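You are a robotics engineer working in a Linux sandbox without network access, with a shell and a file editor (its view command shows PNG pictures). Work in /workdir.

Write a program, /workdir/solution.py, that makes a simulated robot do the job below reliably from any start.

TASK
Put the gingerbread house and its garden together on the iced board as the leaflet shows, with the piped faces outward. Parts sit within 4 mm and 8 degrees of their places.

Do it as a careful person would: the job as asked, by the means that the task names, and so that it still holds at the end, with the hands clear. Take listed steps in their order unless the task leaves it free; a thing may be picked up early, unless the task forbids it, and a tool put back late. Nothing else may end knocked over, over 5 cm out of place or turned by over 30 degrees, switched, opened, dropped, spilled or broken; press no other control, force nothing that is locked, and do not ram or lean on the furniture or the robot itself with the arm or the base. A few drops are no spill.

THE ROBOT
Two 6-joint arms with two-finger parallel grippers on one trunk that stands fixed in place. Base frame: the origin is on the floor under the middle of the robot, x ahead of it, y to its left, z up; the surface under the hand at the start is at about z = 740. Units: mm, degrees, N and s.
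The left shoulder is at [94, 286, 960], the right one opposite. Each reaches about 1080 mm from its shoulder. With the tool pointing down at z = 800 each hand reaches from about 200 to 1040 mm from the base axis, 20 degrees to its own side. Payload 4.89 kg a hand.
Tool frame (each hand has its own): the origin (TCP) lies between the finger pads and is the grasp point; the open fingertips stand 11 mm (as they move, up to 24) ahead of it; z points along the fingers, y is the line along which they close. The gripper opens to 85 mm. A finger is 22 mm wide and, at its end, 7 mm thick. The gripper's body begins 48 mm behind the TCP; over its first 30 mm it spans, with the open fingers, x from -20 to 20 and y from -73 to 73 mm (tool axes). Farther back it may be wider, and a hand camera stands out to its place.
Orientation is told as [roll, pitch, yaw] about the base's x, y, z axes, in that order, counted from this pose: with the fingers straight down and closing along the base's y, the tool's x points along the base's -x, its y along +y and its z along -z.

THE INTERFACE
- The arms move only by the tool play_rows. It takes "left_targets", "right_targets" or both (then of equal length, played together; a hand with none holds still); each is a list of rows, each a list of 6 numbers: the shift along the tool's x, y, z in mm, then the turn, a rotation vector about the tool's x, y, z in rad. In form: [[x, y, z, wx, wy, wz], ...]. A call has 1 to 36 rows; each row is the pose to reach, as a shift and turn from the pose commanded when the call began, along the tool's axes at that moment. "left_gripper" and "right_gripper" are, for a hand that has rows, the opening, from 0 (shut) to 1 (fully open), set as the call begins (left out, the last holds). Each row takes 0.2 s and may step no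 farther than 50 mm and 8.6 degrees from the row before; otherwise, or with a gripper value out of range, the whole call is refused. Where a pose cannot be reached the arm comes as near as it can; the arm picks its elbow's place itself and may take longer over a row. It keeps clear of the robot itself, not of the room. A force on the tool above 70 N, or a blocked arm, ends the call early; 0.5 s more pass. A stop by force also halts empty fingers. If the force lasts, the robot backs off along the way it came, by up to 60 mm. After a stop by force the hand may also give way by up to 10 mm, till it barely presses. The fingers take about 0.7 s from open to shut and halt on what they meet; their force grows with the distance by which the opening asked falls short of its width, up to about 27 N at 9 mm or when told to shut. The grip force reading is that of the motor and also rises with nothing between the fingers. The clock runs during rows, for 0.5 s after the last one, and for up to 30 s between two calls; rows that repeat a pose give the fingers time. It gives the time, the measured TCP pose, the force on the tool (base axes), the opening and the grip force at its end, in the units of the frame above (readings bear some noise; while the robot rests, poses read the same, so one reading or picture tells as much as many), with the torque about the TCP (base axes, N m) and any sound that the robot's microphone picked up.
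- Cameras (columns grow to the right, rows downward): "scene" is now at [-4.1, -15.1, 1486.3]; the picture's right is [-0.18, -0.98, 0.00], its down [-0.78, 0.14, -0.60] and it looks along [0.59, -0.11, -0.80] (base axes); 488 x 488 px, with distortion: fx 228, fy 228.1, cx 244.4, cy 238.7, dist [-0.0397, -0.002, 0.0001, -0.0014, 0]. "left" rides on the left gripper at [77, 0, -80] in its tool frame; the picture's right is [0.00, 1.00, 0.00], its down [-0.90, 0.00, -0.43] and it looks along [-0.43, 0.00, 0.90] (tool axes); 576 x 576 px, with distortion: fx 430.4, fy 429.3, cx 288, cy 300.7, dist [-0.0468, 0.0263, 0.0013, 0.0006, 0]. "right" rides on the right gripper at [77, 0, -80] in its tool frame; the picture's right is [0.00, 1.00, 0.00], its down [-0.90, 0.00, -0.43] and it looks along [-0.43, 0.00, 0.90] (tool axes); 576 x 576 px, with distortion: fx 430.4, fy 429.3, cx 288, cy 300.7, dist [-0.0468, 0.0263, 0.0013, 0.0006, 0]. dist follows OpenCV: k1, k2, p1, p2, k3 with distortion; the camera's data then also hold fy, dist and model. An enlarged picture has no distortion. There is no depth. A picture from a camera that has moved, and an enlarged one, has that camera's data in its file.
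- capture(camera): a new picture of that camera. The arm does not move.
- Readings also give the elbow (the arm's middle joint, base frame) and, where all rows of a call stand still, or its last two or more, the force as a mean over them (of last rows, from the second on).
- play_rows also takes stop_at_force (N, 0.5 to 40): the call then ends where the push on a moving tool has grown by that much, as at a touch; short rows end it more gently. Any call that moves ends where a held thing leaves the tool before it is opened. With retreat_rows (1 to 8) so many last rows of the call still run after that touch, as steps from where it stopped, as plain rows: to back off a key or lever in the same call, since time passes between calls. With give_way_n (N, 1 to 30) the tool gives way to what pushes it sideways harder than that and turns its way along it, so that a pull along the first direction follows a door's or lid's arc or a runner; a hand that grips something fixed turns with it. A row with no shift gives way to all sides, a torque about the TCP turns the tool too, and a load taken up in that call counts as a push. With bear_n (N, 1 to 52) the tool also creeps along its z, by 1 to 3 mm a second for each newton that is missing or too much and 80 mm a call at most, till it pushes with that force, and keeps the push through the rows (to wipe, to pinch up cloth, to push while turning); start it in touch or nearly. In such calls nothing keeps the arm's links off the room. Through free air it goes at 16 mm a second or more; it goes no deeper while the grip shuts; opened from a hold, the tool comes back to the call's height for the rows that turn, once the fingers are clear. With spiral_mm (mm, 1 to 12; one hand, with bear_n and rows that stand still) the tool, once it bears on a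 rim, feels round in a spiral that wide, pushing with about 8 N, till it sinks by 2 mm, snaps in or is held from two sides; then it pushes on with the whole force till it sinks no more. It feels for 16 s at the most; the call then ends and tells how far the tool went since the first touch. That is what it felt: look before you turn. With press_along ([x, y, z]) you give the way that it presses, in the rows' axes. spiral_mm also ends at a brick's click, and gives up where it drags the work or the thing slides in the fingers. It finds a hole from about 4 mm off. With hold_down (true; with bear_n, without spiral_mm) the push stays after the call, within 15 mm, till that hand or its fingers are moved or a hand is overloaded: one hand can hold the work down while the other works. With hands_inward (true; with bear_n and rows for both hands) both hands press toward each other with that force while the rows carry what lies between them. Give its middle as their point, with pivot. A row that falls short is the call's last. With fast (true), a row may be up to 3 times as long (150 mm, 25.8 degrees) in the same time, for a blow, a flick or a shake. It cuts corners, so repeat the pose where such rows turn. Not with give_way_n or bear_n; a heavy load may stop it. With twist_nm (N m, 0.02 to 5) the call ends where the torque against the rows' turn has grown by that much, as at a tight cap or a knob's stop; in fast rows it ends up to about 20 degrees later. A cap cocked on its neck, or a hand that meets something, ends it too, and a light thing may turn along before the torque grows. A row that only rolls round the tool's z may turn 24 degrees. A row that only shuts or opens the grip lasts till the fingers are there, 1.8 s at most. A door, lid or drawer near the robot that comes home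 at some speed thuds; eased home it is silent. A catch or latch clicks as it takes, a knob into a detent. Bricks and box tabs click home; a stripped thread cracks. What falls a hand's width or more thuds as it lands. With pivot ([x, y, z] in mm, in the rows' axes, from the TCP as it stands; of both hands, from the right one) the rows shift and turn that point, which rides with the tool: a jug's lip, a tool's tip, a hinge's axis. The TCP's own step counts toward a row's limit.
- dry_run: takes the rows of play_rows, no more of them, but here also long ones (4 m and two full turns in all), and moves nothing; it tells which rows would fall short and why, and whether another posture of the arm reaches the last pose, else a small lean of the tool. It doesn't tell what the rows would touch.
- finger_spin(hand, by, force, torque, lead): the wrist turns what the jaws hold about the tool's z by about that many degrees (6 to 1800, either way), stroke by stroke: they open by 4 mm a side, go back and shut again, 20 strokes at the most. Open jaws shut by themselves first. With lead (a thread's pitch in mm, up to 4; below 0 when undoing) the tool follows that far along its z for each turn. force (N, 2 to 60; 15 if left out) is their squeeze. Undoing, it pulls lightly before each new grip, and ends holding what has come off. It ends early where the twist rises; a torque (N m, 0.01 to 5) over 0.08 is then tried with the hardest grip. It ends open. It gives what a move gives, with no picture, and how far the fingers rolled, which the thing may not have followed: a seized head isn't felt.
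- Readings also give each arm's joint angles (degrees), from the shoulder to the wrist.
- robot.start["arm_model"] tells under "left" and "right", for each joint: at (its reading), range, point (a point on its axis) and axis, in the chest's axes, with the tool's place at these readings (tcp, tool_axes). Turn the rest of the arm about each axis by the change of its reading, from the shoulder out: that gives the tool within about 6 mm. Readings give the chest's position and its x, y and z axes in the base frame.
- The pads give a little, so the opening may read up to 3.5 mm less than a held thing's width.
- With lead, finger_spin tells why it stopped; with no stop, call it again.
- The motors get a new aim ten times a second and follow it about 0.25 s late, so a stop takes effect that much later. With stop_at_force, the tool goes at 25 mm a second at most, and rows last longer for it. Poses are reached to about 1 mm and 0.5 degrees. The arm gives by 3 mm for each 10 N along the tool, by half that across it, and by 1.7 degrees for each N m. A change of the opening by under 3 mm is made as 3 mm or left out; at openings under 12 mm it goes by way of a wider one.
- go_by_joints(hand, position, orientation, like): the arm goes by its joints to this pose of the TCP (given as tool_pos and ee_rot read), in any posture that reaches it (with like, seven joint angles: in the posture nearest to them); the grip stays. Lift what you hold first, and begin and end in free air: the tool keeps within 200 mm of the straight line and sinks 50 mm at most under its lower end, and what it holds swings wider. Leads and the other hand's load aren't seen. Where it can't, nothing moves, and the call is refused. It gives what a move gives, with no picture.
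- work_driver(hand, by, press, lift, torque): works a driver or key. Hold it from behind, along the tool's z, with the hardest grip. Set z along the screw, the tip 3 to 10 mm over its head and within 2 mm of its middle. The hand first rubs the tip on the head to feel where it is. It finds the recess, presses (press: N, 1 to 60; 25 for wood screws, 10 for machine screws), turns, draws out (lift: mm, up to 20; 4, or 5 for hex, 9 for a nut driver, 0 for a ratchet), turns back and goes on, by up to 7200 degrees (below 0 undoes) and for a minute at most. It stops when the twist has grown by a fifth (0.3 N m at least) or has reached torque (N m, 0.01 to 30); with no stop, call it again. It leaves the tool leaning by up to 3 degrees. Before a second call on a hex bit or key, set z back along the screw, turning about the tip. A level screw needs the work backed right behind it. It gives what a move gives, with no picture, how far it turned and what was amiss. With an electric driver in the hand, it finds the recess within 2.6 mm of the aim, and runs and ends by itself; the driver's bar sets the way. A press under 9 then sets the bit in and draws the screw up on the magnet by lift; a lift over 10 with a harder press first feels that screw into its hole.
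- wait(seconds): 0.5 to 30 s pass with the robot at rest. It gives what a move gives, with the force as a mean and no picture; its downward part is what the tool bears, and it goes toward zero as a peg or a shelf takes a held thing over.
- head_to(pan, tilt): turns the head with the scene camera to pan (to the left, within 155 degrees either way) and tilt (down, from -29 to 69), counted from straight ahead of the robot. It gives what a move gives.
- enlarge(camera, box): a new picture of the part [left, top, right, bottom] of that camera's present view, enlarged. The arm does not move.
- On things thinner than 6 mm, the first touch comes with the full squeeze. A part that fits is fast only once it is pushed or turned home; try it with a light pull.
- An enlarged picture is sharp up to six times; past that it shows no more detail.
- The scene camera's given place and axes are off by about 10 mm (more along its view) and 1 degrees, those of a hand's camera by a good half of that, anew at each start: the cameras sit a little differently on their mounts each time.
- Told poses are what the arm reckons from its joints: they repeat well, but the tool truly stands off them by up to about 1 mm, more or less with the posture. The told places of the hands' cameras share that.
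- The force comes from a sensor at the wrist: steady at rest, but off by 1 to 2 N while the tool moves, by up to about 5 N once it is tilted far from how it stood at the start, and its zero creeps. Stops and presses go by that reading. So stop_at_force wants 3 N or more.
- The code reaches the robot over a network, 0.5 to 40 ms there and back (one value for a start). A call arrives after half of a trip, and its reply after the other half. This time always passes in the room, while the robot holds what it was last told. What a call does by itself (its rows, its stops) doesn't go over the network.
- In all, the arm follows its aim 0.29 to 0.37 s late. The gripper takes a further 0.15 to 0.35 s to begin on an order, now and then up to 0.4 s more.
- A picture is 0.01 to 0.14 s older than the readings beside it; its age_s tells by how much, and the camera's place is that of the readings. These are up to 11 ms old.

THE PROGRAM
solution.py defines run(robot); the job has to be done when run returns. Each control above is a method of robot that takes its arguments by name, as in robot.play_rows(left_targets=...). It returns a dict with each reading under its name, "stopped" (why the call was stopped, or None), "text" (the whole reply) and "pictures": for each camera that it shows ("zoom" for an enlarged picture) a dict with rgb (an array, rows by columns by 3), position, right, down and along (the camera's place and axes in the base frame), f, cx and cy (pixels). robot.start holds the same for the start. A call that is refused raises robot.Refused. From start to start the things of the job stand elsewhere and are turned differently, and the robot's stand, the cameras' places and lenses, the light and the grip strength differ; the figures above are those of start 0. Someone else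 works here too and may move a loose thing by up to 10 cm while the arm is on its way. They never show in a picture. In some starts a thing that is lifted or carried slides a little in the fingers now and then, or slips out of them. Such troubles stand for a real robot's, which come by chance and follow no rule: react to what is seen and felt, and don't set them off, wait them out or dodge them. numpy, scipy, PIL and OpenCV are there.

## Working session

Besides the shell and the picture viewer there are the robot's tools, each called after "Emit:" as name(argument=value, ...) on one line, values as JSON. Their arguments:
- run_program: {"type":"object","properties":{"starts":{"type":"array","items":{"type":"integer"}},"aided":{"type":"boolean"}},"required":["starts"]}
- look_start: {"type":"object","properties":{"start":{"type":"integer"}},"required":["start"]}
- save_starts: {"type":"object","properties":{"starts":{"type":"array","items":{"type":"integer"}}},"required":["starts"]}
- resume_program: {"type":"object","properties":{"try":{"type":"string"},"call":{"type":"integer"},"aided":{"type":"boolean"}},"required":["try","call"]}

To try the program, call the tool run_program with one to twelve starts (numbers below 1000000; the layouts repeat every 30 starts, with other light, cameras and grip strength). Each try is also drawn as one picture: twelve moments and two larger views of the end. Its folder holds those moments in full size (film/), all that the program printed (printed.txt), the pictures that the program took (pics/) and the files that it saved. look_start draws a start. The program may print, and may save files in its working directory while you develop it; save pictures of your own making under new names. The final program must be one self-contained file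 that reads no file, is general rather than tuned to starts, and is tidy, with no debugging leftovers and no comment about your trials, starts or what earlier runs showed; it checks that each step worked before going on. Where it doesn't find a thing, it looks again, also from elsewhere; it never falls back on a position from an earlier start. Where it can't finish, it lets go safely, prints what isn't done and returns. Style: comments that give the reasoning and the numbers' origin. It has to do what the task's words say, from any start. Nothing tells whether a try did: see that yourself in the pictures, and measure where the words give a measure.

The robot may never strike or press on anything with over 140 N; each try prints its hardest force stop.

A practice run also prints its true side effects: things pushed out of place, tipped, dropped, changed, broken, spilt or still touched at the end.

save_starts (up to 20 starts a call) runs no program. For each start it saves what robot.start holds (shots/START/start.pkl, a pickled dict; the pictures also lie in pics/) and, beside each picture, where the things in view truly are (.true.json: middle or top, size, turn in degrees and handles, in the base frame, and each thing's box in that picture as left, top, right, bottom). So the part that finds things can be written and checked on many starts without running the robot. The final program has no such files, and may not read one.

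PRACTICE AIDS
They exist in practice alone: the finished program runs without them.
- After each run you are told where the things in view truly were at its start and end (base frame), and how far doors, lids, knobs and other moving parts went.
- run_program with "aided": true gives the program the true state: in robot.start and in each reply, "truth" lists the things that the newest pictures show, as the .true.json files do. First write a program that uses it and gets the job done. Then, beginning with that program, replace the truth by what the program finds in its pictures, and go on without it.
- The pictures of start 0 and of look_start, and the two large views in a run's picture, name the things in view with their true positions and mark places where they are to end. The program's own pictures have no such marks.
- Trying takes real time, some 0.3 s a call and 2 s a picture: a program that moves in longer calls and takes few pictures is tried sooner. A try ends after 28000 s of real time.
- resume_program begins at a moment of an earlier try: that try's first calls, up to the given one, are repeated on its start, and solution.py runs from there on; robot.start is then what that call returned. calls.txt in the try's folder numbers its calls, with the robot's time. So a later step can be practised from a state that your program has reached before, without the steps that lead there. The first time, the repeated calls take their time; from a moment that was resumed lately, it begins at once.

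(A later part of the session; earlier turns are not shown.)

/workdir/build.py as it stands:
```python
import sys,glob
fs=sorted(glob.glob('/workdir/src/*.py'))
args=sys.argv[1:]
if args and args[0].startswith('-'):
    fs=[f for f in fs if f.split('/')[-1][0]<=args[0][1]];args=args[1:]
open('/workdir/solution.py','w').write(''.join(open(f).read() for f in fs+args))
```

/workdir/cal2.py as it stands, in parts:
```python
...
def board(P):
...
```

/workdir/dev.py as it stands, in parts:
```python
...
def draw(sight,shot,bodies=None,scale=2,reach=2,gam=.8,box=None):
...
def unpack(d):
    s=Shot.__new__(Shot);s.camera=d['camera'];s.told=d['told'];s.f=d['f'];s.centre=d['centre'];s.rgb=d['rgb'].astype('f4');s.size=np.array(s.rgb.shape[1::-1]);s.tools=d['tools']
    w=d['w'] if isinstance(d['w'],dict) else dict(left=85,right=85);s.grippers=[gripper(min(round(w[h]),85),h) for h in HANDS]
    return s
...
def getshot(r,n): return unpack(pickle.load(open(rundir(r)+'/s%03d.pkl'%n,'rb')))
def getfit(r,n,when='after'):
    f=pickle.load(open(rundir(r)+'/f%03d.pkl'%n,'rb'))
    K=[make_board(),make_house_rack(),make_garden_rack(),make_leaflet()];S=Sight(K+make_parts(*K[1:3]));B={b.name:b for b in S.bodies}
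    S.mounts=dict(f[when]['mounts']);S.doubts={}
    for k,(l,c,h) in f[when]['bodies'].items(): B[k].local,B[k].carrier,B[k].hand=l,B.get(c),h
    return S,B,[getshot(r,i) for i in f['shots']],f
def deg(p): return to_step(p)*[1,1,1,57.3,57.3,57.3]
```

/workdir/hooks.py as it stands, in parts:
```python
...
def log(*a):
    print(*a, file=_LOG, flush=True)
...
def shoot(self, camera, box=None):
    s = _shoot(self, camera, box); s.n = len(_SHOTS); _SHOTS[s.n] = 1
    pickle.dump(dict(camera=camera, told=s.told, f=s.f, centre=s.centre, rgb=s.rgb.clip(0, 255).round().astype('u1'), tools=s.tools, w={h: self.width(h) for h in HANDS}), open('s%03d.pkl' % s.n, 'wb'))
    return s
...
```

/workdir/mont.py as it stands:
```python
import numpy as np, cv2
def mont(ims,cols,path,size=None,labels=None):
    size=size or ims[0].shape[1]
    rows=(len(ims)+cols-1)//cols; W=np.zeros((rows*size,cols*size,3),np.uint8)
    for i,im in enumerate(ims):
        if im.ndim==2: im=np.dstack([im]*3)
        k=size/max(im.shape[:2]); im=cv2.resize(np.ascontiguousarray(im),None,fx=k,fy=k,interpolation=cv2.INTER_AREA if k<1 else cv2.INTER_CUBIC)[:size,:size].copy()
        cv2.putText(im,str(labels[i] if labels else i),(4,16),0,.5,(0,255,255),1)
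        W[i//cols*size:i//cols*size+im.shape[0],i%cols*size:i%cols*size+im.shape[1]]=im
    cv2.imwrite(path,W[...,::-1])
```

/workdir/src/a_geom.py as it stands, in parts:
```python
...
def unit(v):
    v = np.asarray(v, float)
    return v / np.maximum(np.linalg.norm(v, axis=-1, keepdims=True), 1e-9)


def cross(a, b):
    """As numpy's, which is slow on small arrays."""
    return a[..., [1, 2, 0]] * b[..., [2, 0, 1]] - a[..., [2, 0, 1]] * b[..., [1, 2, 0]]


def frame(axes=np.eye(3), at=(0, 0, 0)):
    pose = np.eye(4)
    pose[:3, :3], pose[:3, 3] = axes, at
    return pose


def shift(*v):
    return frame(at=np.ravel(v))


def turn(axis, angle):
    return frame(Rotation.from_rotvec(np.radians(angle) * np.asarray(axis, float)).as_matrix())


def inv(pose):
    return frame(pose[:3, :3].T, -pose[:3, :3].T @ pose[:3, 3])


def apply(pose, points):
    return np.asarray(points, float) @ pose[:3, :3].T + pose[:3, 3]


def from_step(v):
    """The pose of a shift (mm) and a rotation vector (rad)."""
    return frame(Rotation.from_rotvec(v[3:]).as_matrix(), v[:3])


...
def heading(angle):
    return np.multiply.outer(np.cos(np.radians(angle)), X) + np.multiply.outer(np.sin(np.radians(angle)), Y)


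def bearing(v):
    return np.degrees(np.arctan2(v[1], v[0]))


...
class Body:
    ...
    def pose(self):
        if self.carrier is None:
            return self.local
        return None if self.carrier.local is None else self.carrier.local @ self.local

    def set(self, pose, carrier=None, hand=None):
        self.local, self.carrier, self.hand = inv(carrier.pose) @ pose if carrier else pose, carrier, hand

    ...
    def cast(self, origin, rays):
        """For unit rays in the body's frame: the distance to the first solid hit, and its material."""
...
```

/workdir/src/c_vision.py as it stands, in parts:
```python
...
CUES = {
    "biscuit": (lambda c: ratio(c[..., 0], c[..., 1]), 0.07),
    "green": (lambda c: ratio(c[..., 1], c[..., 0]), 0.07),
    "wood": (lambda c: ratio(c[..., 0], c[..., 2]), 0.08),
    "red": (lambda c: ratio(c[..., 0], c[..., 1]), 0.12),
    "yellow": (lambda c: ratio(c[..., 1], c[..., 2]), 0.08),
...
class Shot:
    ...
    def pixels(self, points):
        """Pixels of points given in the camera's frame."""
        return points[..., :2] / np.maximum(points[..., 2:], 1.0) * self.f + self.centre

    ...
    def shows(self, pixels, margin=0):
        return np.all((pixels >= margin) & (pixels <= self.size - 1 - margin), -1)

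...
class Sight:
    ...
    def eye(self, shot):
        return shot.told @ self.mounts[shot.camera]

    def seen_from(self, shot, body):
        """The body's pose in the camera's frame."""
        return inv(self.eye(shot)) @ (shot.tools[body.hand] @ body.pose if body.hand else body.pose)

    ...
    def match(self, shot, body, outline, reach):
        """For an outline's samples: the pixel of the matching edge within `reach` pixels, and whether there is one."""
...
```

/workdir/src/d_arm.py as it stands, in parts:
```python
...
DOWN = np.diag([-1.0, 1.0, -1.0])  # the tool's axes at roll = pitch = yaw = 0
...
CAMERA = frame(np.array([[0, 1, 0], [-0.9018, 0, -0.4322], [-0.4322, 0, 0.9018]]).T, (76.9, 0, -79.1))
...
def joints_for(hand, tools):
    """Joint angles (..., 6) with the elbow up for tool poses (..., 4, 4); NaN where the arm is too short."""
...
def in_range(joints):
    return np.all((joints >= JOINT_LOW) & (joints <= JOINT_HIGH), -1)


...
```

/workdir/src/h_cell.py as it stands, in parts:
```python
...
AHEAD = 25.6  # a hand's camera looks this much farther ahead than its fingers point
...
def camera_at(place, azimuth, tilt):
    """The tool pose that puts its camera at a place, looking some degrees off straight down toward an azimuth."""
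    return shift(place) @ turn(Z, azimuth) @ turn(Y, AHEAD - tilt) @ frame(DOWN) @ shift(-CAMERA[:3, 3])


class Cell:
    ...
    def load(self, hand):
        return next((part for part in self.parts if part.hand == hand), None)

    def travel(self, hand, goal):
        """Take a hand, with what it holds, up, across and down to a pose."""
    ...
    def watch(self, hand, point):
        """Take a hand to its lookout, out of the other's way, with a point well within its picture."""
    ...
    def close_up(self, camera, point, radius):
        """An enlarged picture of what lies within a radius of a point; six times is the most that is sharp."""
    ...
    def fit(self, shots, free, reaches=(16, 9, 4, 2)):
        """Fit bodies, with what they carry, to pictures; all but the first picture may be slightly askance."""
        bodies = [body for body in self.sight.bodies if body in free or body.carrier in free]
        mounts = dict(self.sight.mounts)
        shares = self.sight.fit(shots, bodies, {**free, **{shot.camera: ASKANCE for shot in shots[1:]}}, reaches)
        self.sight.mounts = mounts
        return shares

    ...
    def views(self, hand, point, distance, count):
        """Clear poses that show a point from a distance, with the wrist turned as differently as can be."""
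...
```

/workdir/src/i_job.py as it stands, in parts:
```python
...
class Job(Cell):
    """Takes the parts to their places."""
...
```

View /workdir/pics/a.png

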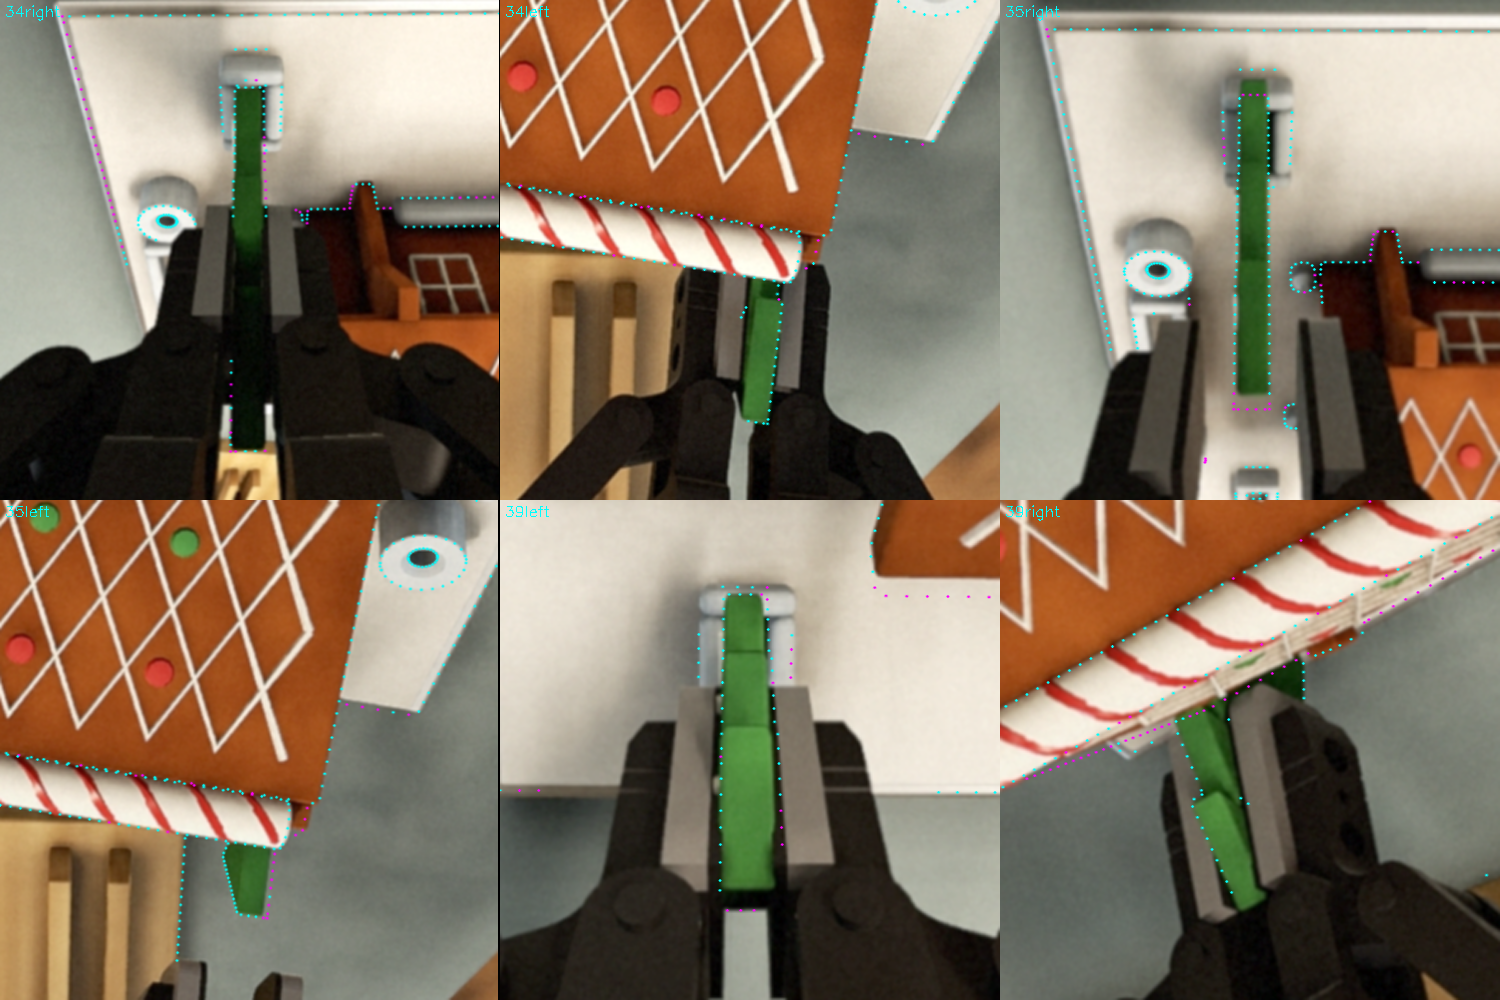

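```bash
cd /workdir; cat > exp4.py <<'E'

def restore(job, r, n):
    f=pickle.load(open(r,'rb'))['after'];B={b.name:b for b in job.sight.bodies};job.sight.mounts=dict(f['mounts']);job.sight.doubts={}
    for k,(l,c,h) in f['bodies'].items(): B[k].local,B[k].carrier,B[k].hand=l,B.get(c),h
def run(robot):
    print({k:(v if k!='pictures' else list(v)) for k,v in robot.start.items() if k in('pictures',)})
    for c in('left','right','scene'): robot.start['pictures'][c]=robot.capture(camera=c)['pictures'][c]
    job=Job(robot);restore(job,'/workdir/runs/016_start0/f040.pkl',0)
    p=apply(job.board.pose,(100,-50,28));a=job.arms
    for place in ((470,-20,1200),(950,-120,1000),(960,-20,960)):
        ray=p-place;T=camera_at(place,bearing(ray),np.degrees(np.arccos(-unit(ray)[2])))
        if place[0]>900: T=shift(place)@turn(Z,bearing(ray)-180)@turn(Y,AHEAD+np.degrees(np.arccos(-unit(ray)[2])))@frame(DOWN)@shift(-CAMERA[:3,3])
        log(joints_for('right',T))
        if not in_range(joints_for('right',T)): continue
        try: job.travel('right',T);job.close_up('right',p,35)
        except Mishap: pass
    job.close_up('scene',p,35)
E
python3 build.py hooks.py exp4.py
```

```text
(no output)
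```

Emit:
resume_program(try="runs/016_start0", call=331)

```text
start 0: the program ran to its end; ended at 543 s after 6 calls; force stops 0; side effects: ginger short is still touched; picture: runs/017_start0/film.png
truly, at the start (base frame, mm): iced cake board middle [709.0, -69.0, 755.0], turned 101.0 degrees; gingerbread wall middle [814.0, -331.0, 785.0], turned 114.0 degrees; door gable middle [704.0, -379.0, 812.0], turned 114.0 degrees; gingerbread roof middle [659.0, 254.0, 797.0], turned 91.0 degrees; gingerbread wall middle [759.0, -355.0, 785.0], turned 114.0 degrees; window gable middle [649.0, -403.0, 812.0], turned 114.0 degrees; gingerbread roof middle [599.0, 253.0, 797.0], turned 91.0 degrees; tall tree biscuit middle [721.0, 185.0, 794.0], turned 91.0 degrees; short tree biscuit middle [718.0, 325.0, 780.0], turned 91.0 degrees; red lollipop middle [533.0, 270.0, 748.0], turned 9.0 degrees; yellow lollipop middle [899.0, 149.0, 748.0], turned -58.0 degrees; candy stick middle [834.0, 257.0, 765.0], turned 91.0 degrees; leaflet middle [392.0, -126.0, 873.0], turned 94.0 degrees; biscuit rack middle [732.0, -367.0, 751.0], turned 114.0 degrees; biscuit rack middle [719.0, 255.0, 752.0], turned 91.0 degrees
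truly, at the end (base frame, mm): iced cake board middle [709.0, -69.0, 755.0], turned 101.0 degrees; gingerbread wall middle [673.0, -36.0, 791.0], turned -170.0 degrees; door gable middle [721.0, -69.0, 818.0], turned 100.0 degrees; gingerbread roof middle [675.0, -40.0, 849.0], turned -169.0 degrees; gingerbread wall middle [688.0, -115.0, 791.0], turned 10.0 degrees; window gable middle [641.0, -83.0, 818.0], turned -79.0 degrees; gingerbread roof middle [689.0, -111.0, 849.0], turned 11.0 degrees; tall tree biscuit middle [778.0, -156.0, 800.0], turned 101.0 degrees; short tree biscuit middle [740.0, 39.0, 796.0], turned 102.0 degrees; gingerbread fence middle [719.0, 255.0, 768.0], turned 91.0 degrees; red lollipop middle [533.0, 270.0, 748.0], turned 9.0 degrees; yellow lollipop middle [899.0, 149.0, 748.0], turned -58.0 degrees; candy stick middle [681.0, -76.0, 887.0], turned -169.0 degrees; biscuit rack middle [719.0, 255.0, 752.0], turned 91.0 degrees; leaflet middle [392.0, -126.0, 873.0], turned 94.0 degrees; biscuit rack middle [732.0, -367.0, 751.0], turned 114.0 degrees
{'pictures': []}
```

```bash
cd /workdir; ls runs/017_start0; cat runs/017_start0/log.txt; cat > t.py <<'E'
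from dev import *
S,B,sh,f=getfit('016_start0',40)
ims=[]
for p in sorted(glob.glob('runs/017_start0/s0*.pkl')):
    k=unpack(pickle.load(open(p,'rb')));ims.append(draw(S,k,None,1.3))
ims.append(draw(S,sh[0],None,3,box=[170,120,420,370]))
mont(ims,3,'pics/a.png',620)
E
python3 t.py
```

```text
calls.txt
film
film.png
log.txt
pics
printed.txt
s000.pkl
s001.pkl
solution.py
   STOP call 0 stopped in row 5 (left hand): the force on the tool changed by as much as was asked; the commanded pose now lies on the row's line, as far along as the tool got [0.3, 0.6, 1.0] [0.9, 0.5, 0.6]
[29.07 15.81 75.58 98.03 92.   16.66]
[ 3.24   nan   nan   nan 51.48 13.19]
[11.47   nan   nan   nan 64.46  7.25]
```

View /workdir/pics/a.png

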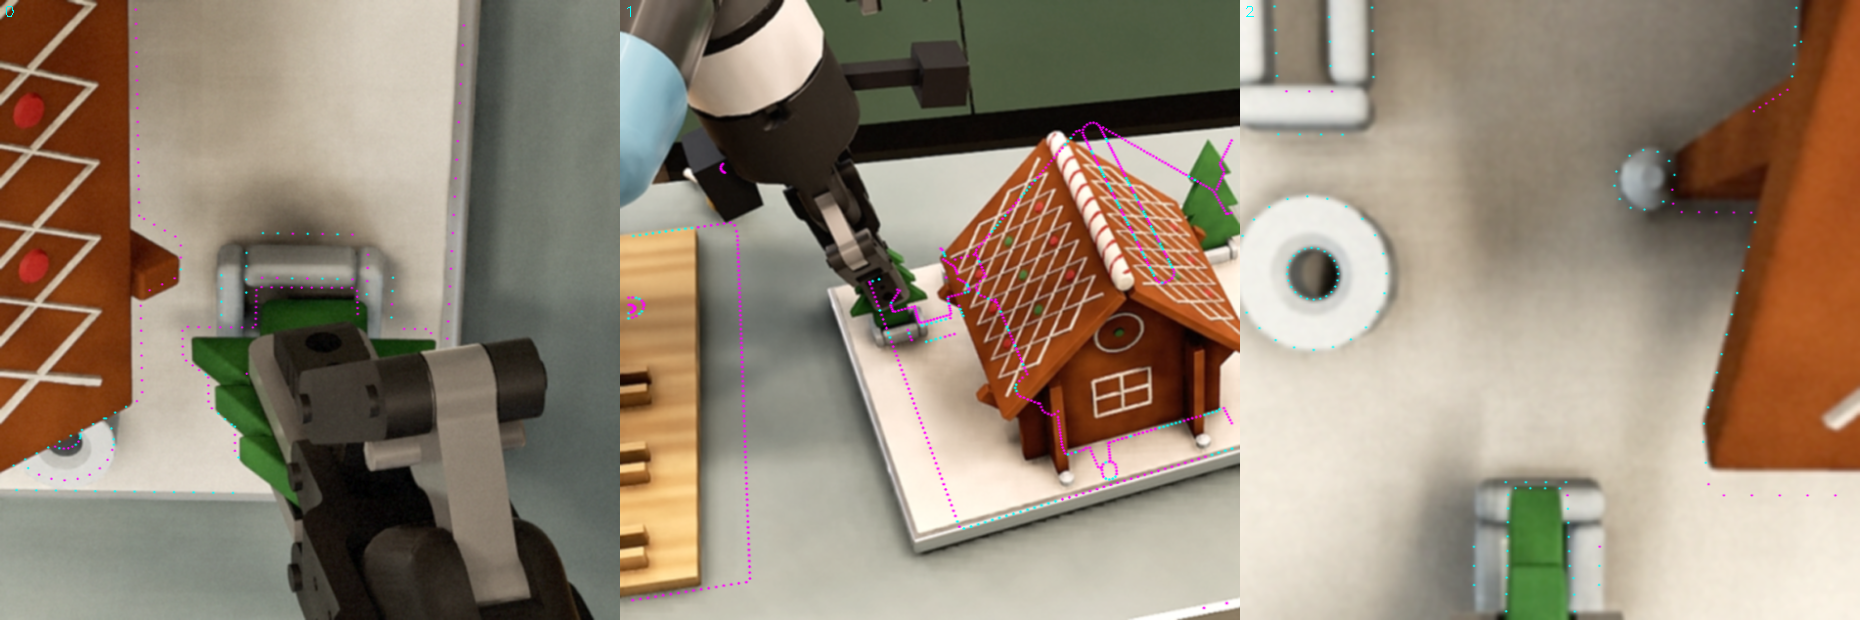

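```bash
cd /workdir; cat > exp4.py <<'E'

def restore(robot, r):
    for c in('left','right','scene'): robot.start['pictures'][c]=robot.capture(camera=c)['pictures'][c]
    job=Job(robot)
    f=pickle.load(open(r,'rb'))['after'];B={b.name:b for b in job.sight.bodies};job.sight.mounts=dict(f['mounts']);job.sight.doubts={}
    for k,(l,c,h) in f['bodies'].items(): B[k].local,B[k].carrier,B[k].hand=l,B.get(c),h
    return job
E
cat > exp5.py <<'E'
def run(robot):
    job=restore(robot,'/workdir/runs/016_start0/f003.pkl');a=job.arms
    job.watch('left',job.board.pose[:3,3])
    for T in job.views('right',apply(job.board.pose,(0,-25,20)),300,6):
        job.travel('right',T);a.shoot('right')
        for p in((-108,-70,20),(108,-70,20),(-40,-80,24),(40,-80,24),(40,-20,20),(-40,75,20)): job.close_up('right',apply(job.board.pose,p),38)
E
python3 build.py hooks.py exp4.py exp5.py
```

```text
(no output)
```

Emit:
resume_program(try="runs/016_start0", call=43)

```text
start 0: the program ran to its end; ended at 148 s after 54 calls; force stops 0; side effects: none; picture: runs/018_start0/film.png
truly, at the start (base frame, mm): iced cake board middle [709.0, -69.0, 755.0], turned 101.0 degrees; gingerbread wall middle [814.0, -331.0, 785.0], turned 114.0 degrees; door gable middle [704.0, -379.0, 812.0], turned 114.0 degrees; gingerbread roof middle [659.0, 254.0, 797.0], turned 91.0 degrees; gingerbread wall middle [759.0, -355.0, 785.0], turned 114.0 degrees; window gable middle [649.0, -403.0, 812.0], turned 114.0 degrees; gingerbread roof middle [599.0, 253.0, 797.0], turned 91.0 degrees; tall tree biscuit middle [721.0, 185.0, 794.0], turned 91.0 degrees; short tree biscuit middle [718.0, 325.0, 780.0], turned 91.0 degrees; red lollipop middle [533.0, 270.0, 748.0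], turned 9.0 degrees; yellow lollipop middle [899.0, 149.0, 748.0], turned -58.0 degrees; candy stick middle [834.0, 257.0, 765.0], turned 91.0 degrees; leaflet middle [392.0, -126.0, 873.0], turned 94.0 degrees; biscuit rack middle [732.0, -367.0, 751.0], turned 114.0 degrees; biscuit rack middle [719.0, 255.0, 752.0], turned 91.0 degrees
truly, at the end (base frame, mm): iced cake board middle [709.0, -69.0, 755.0], turned 101.0 degrees; gingerbread wall middle [814.0, -331.0, 785.0], turned 114.0 degrees; door gable middle [704.0, -379.0, 812.0], turned 114.0 degrees; gingerbread roof middle [659.0, 254.0, 797.0], turned 91.0 degrees; gingerbread wall middle [759.0, -355.0, 785.0], turned 114.0 degrees; window gable middle [649.0, -403.0, 812.0], turned 114.0 degrees; gingerbread roof middle [599.0, 253.0, 797.0], turned 91.0 degrees; tall tree biscuit middle [721.0, 185.0, 794.0], turned 91.0 degrees; red lollipop middle [533.0, 270.0, 748.0], turned 9.0 degrees; yellow lollipop middle [899.0, 149.0, 748.0], turned -58.0 degrees; candy stick middle [834.0, 257.0, 765.0], turned 91.0 degrees; leaflet middle [392.0, -126.0, 873.0], turned 94.0 degrees; biscuit rack middle [732.0, -367.0, 751.0], turned 114.0 degrees; biscuit rack middle [719.0, 255.0, 752.0], turned 91.0 degrees
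```

```bash
cd /workdir; cat > t.py <<'E'
from dev import *
S,B,sh,f=getfit('016_start0',3)
n=len(glob.glob('runs/018_start0/s0*.pkl'));sh=[getshot('018_start0',i) for i in range(n)];b=B['board'];P=[]
for i in range(0,n,7):
    print(S.fit([sh[i]],[b],{b:(2,2,2,.3,.3,.3)}),deg(b.pose),S.seen_from(sh[i],b)[2,:3]);P.append(b.pose)
ims=[]
for g in(0,3):
    b.set(P[g])
    for j in(1,2,3,5,6): ims.append(draw(S,sh[g*7+j],[b],1,reach=4))
mont(ims[:4]+ims[5:8]+ims[9:],4,'pics/a.png',500)
E
python3 t.py
```

```text
{<dev.Body object at 0x7fcb0754c2f0>: np.float64(0.937950937950938)} [711.25 -70.16 739.19  -0.79  -0.17 100.95] [ 0.38  0.44 -0.81]
{<dev.Body object at 0x7fcb0754c2f0>: np.float64(0.8482871125611745)} [709.88 -70.44 739.94  -0.84  -0.05 100.71] [ 0.7  -0.32 -0.64]
{<dev.Body object at 0x7fcb0754c2f0>: np.float64(0.9153046062407132)} [710.29 -68.54 740.27  -0.12  -0.46 100.92] [-0.17  0.01 -0.98]
{<dev.Body object at 0x7fcb0754c2f0>: np.float64(0.8864628820960698)} [710.63 -69.67 739.51  -0.44  -0.19 100.96] [ 0.16  0.08 -0.98]
{<dev.Body object at 0x7fcb0754c2f0>: np.float64(0.8445171849427169)} [710.61 -68.47 739.08   0.13  -0.5  100.91] [-0.77 -0.06 -0.64]
{<dev.Body object at 0x7fcb0754c2f0>: np.float64(0.8841010401188707)} [709.99 -69.71 740.52  -0.33  -0.41 100.94] [ 0.05 -0.16 -0.99]
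```

View /workdir/pics/a.png

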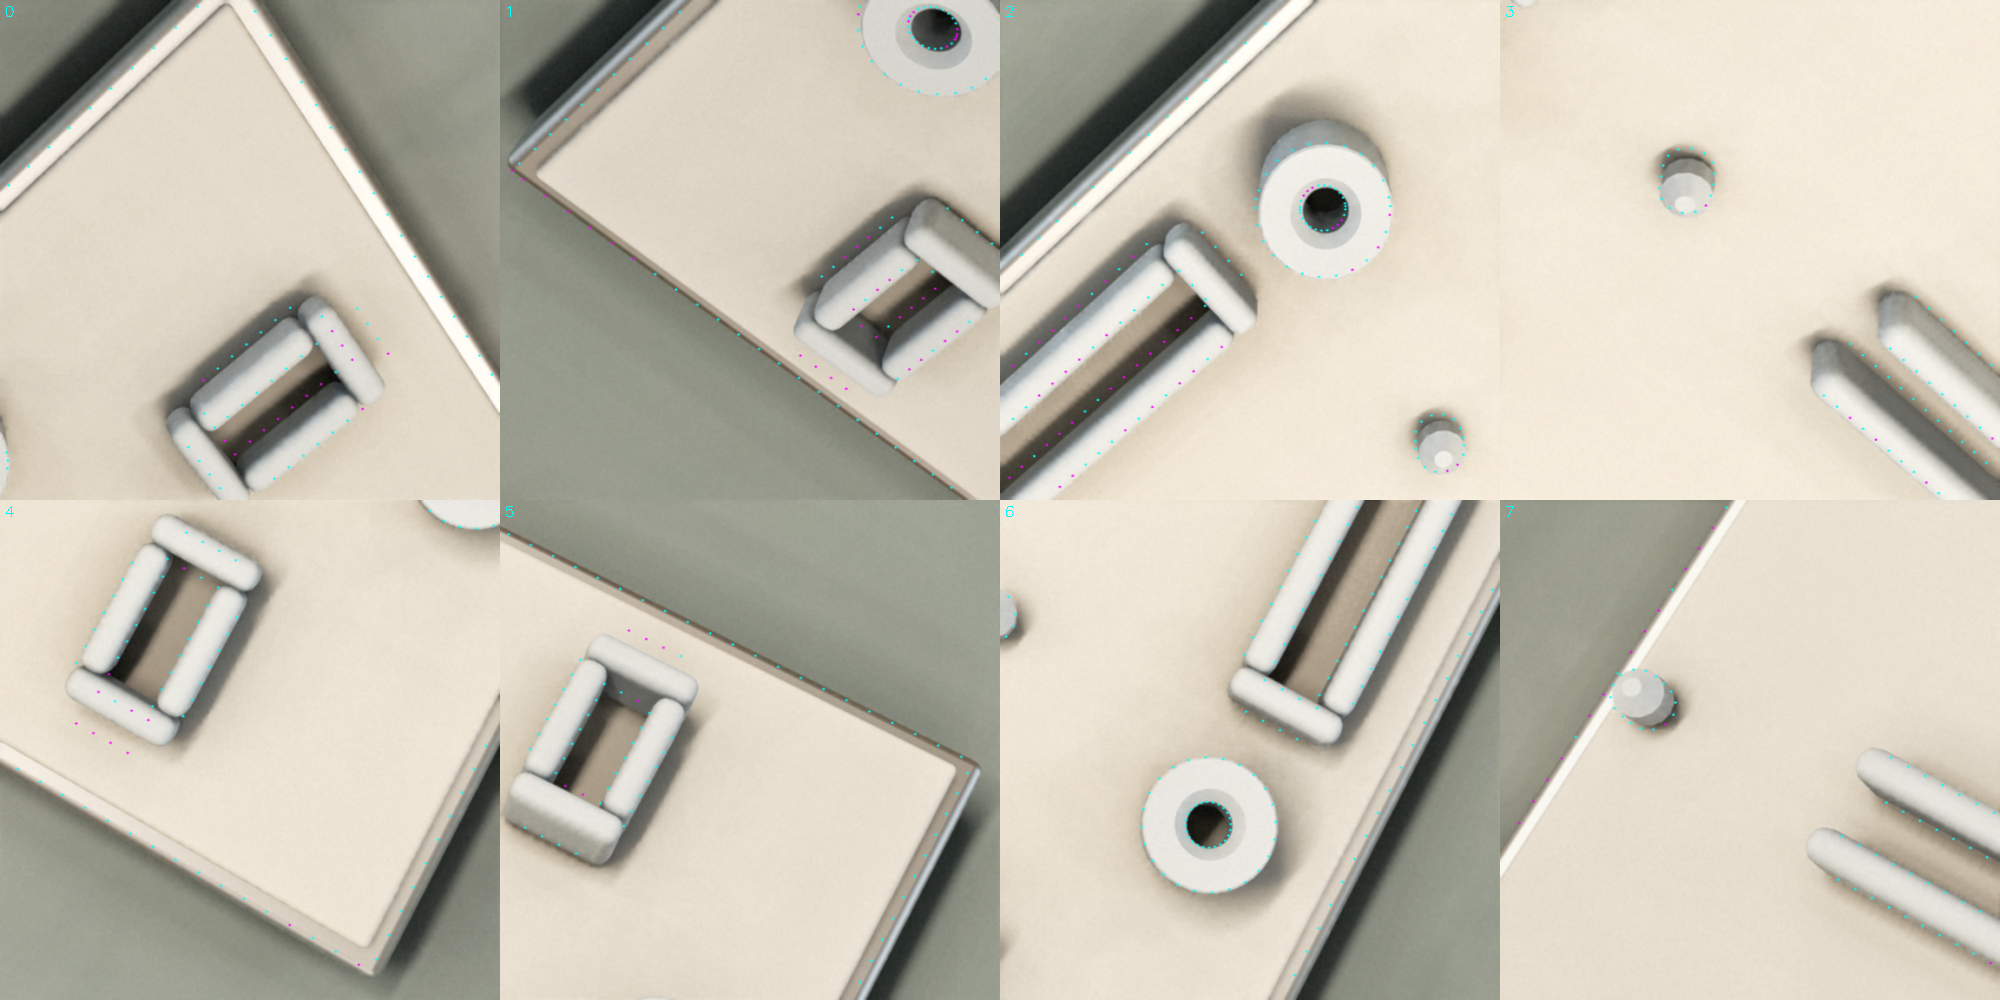

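```bash
cd /workdir; cat > boardfit.py <<'E'
from dev import *
from scipy.optimize import least_squares
CUES['icing']=(lambda c: np.log(c.mean(-1)+12),0.04)
P0=dict(tx=98.5,ty=-50,th=12.8,to=6.7,tw=4.6,tz=26.5,ew=4.6,ez=26.5,fy=-82,fh=31.3,gx=40,gy=30,go=7.1,gw=5.5,gz=26.5,by=65.2,br=4,bh=23,bt=26,btr=1.3,lx=53,ly=-80,lr=10,lz=30,hr=3.4,hz=28.3,cr=5.2,rc=2,bias=0)
def ridge(a,b,w,top,rc):
    a,b=np.array([*a,0.]),np.array([*b,0.]);ac=np.cross(Z,unit(b-a));r=w/2
    pr=[(-r,16),(r,16)]+[(s*(r-rc+rc*np.cos(t)),top-rc+rc*np.sin(t)) for s in(-1,1) for t in np.linspace(0,np.pi/2,6)]
    return a,b,ac,pr
def build(p):
    """solids + analytic samples"""
    R=[]
    for x,y,h in((-p['tx'],p['ty'],p['th']),(p['tx'],p['ty'],p['th']),(0,p['fy'],p['fh'])):
        for s in(-1,1):
            R.append(((x-h+5,y+s*p['to']),(x+h-5,y+s*p['to']),p['tw'],p['tz']));R.append(((x+s*h,y-5),(x+s*h,y+5),p['ew'],p['ez']))
    for s in(-1,1):
        for o in(-1,1): R.append(((s*p['gx']+o*p['go'],p['gy']-22),(s*p['gx']+o*p['go'],p['gy']+22),p['gw'],p['gz']))
    return R
def samples(p,eye):
    """points (board frame) on silhouettes, outward 3d normal, tag"""
    out=[]
    for i,(a,b,w,top) in enumerate(build(p)):
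        a,b=np.array([*a,0.]),np.array([*b,0.]);d=unit(b-a);ac=np.cross(Z,d);n=int(NS[i])
        for t in (np.arange(n)+.5)/n:
            for s in(-1,1):
                c=a+(b-a)*t+ac*s*(w/2-p['rc'])+Z*(top-p['rc']);nn=unit(np.cross(d,c-eye));nn*=np.sign(nn@ac*s)
                out.append((c+nn*p['rc'],nn,'icing' if nn[2]>-.02 else 'skip'))
    def circle(x,y,z,r,tag,n=24,cond=lambda u,c:True):
        for u in heading(np.arange(n)*360/n): c=np.array([x,y,z])+u*r;tn=np.cross(Z,u);nn=unit(np.cross(tn,c-eye));nn*=np.sign(nn@u);out.append((c,nn,tag if cond(u,c) else 'skip'))
    for s in(-1,1):
        circle(s*p['lx'],p['ly'],p['lz'],p['lr'],'rim');circle(s*p['lx'],p['ly'],p['hz'],p['hr'],'hole');circle(s*p['lx'],p['ly'],p['lz'],p['cr'],'rim')
        for o in(-1,1):
            circle(s*p['gx'],p['gy']+o*p['by'],p['bh'],p['br'],'rim',12,lambda u,c:u@unit(eye-c)>-.15);circle(s*p['gx'],p['gy']+o*p['by'],p['bt'],p['btr'],'rim',6)
    return np.array([o[0] for o in out]),np.array([o[1] for o in out]),np.array([o[2] for o in out])
NS=[round(np.linalg.norm(np.subtract(r[1],r[0]))/3) for r in build(P0)]
S,B,sh,f=getfit('016_start0',3)
sh=[getshot('018_start0',i) for i in range(42)];b=B['board'];poses=[]
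for i in range(0,42,7): S.fit([sh[i]],[b],{b:(2,2,2,.3,.3,.3)});poses.append(b.pose)
names=list(P0);x=np.r_[list(P0.values()),np.zeros(36)]
for reach in(10,6,4,3):
    p=dict(zip(names,x));M=[]
    for g in range(6):
        b.set(poses[g]@from_step(x[len(names)+6*g:][:6]*[1,1,1,.01,.01,.01]));pose=S.seen_from(sh[7*g],b);pts,nn,tag=samples(p,inv(pose)[:3,3])
        for k in sh[7*g+1:7*g+7]:
            c=apply(pose,pts);px=k.pixels(c);n2=unit(k.pixels(apply(pose,pts+nn*.01))-px);ok=k.shows(px,12)&(tag!='skip')
            d,_=S.cast(k,unit(c));ok&=d>np.linalg.norm(c,axis=1)-5
            _,n2,t,fo=S.match(k,b,(pts[ok],n2[ok],tag[ok]),reach);M.append((g,k,np.flatnonzero(ok)[fo],n2[fo],t[fo]))
    def res(x):
        p=dict(zip(names,x));out=[];G={}
        for g in range(6):
            pose=inv(S.eye(sh[7*g]))@poses[g]@from_step(x[len(names)+6*g:][:6]*[1,1,1,.01,.01,.01]);G[g]=apply(pose,samples(p,inv(pose)[:3,3])[0])
        for g,k,i,n,t in M: out.append(np.sum((t-k.pixels(G[g][i]))*n,1))
        pr=(x[:len(names)]-list(P0.values()))/[.003 if n in('gx','gy','lz','ly','bias') else 1.5 for n in names]
        return np.r_[np.concatenate(out),pr,x[len(names):]/3]
    r=least_squares(res,x,loss='cauchy',f_scale=.8,max_nfev=8);x=r.x;print(reach,len(r.fun),np.median(np.abs(r.fun)))
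print({n:round(float(v),2) for n,v in zip(names,x)})
for g in range(6): print(deg(poses[g]@from_step(x[len(names)+6*g:][:6]*[1,1,1,.01,.01,.01])))
E
export OMP_NUM_THREADS=1 OPENBLAS_NUM_THREADS=1; time python3 boardfit.py
```

```text
10 1929 0.8655905571032383
6 1900 0.40953737260568956
4 1890 0.34776729969207293
3 1900 0.3100466727519931
{'tx': 98.46, 'ty': -50.39, 'th': 13.17, 'to': 6.68, 'tw': 4.97, 'tz': 26.31, 'ew': 4.93, 'ez': 26.34, 'fy': -82.56, 'fh': 31.28, 'gx': 40.2, 'gy': 30.0, 'go': 7.2, 'gw': 5.7, 'gz': 25.85, 'by': 65.54, 'br': 3.97, 'bh': 21.48, 'bt': 24.09, 'btr': 1.49, 'lx': 53.25, 'ly': -80.52, 'lr': 10.03, 'lz': 30.0, 'hr': 3.43, 'hz': 28.31, 'cr': 5.28, 'rc': 2.55, 'bias': 0.0}
[709.54 -69.58 738.39  -0.11  -0.14 100.93]
[709.94 -68.8  739.09  -0.08  -0.22 100.96]
[709.85 -69.45 738.53   0.14  -0.36 100.97]
[710.26 -69.11 738.23  -0.12  -0.27 100.92]
[710.29 -69.9  738.93   0.04  -0.01 101.1 ]
[710.37 -69.59 738.63  -0.05  -0.12 100.93]
real	3m8.564s
user	3m6.122s
sys	0m0.577s
```

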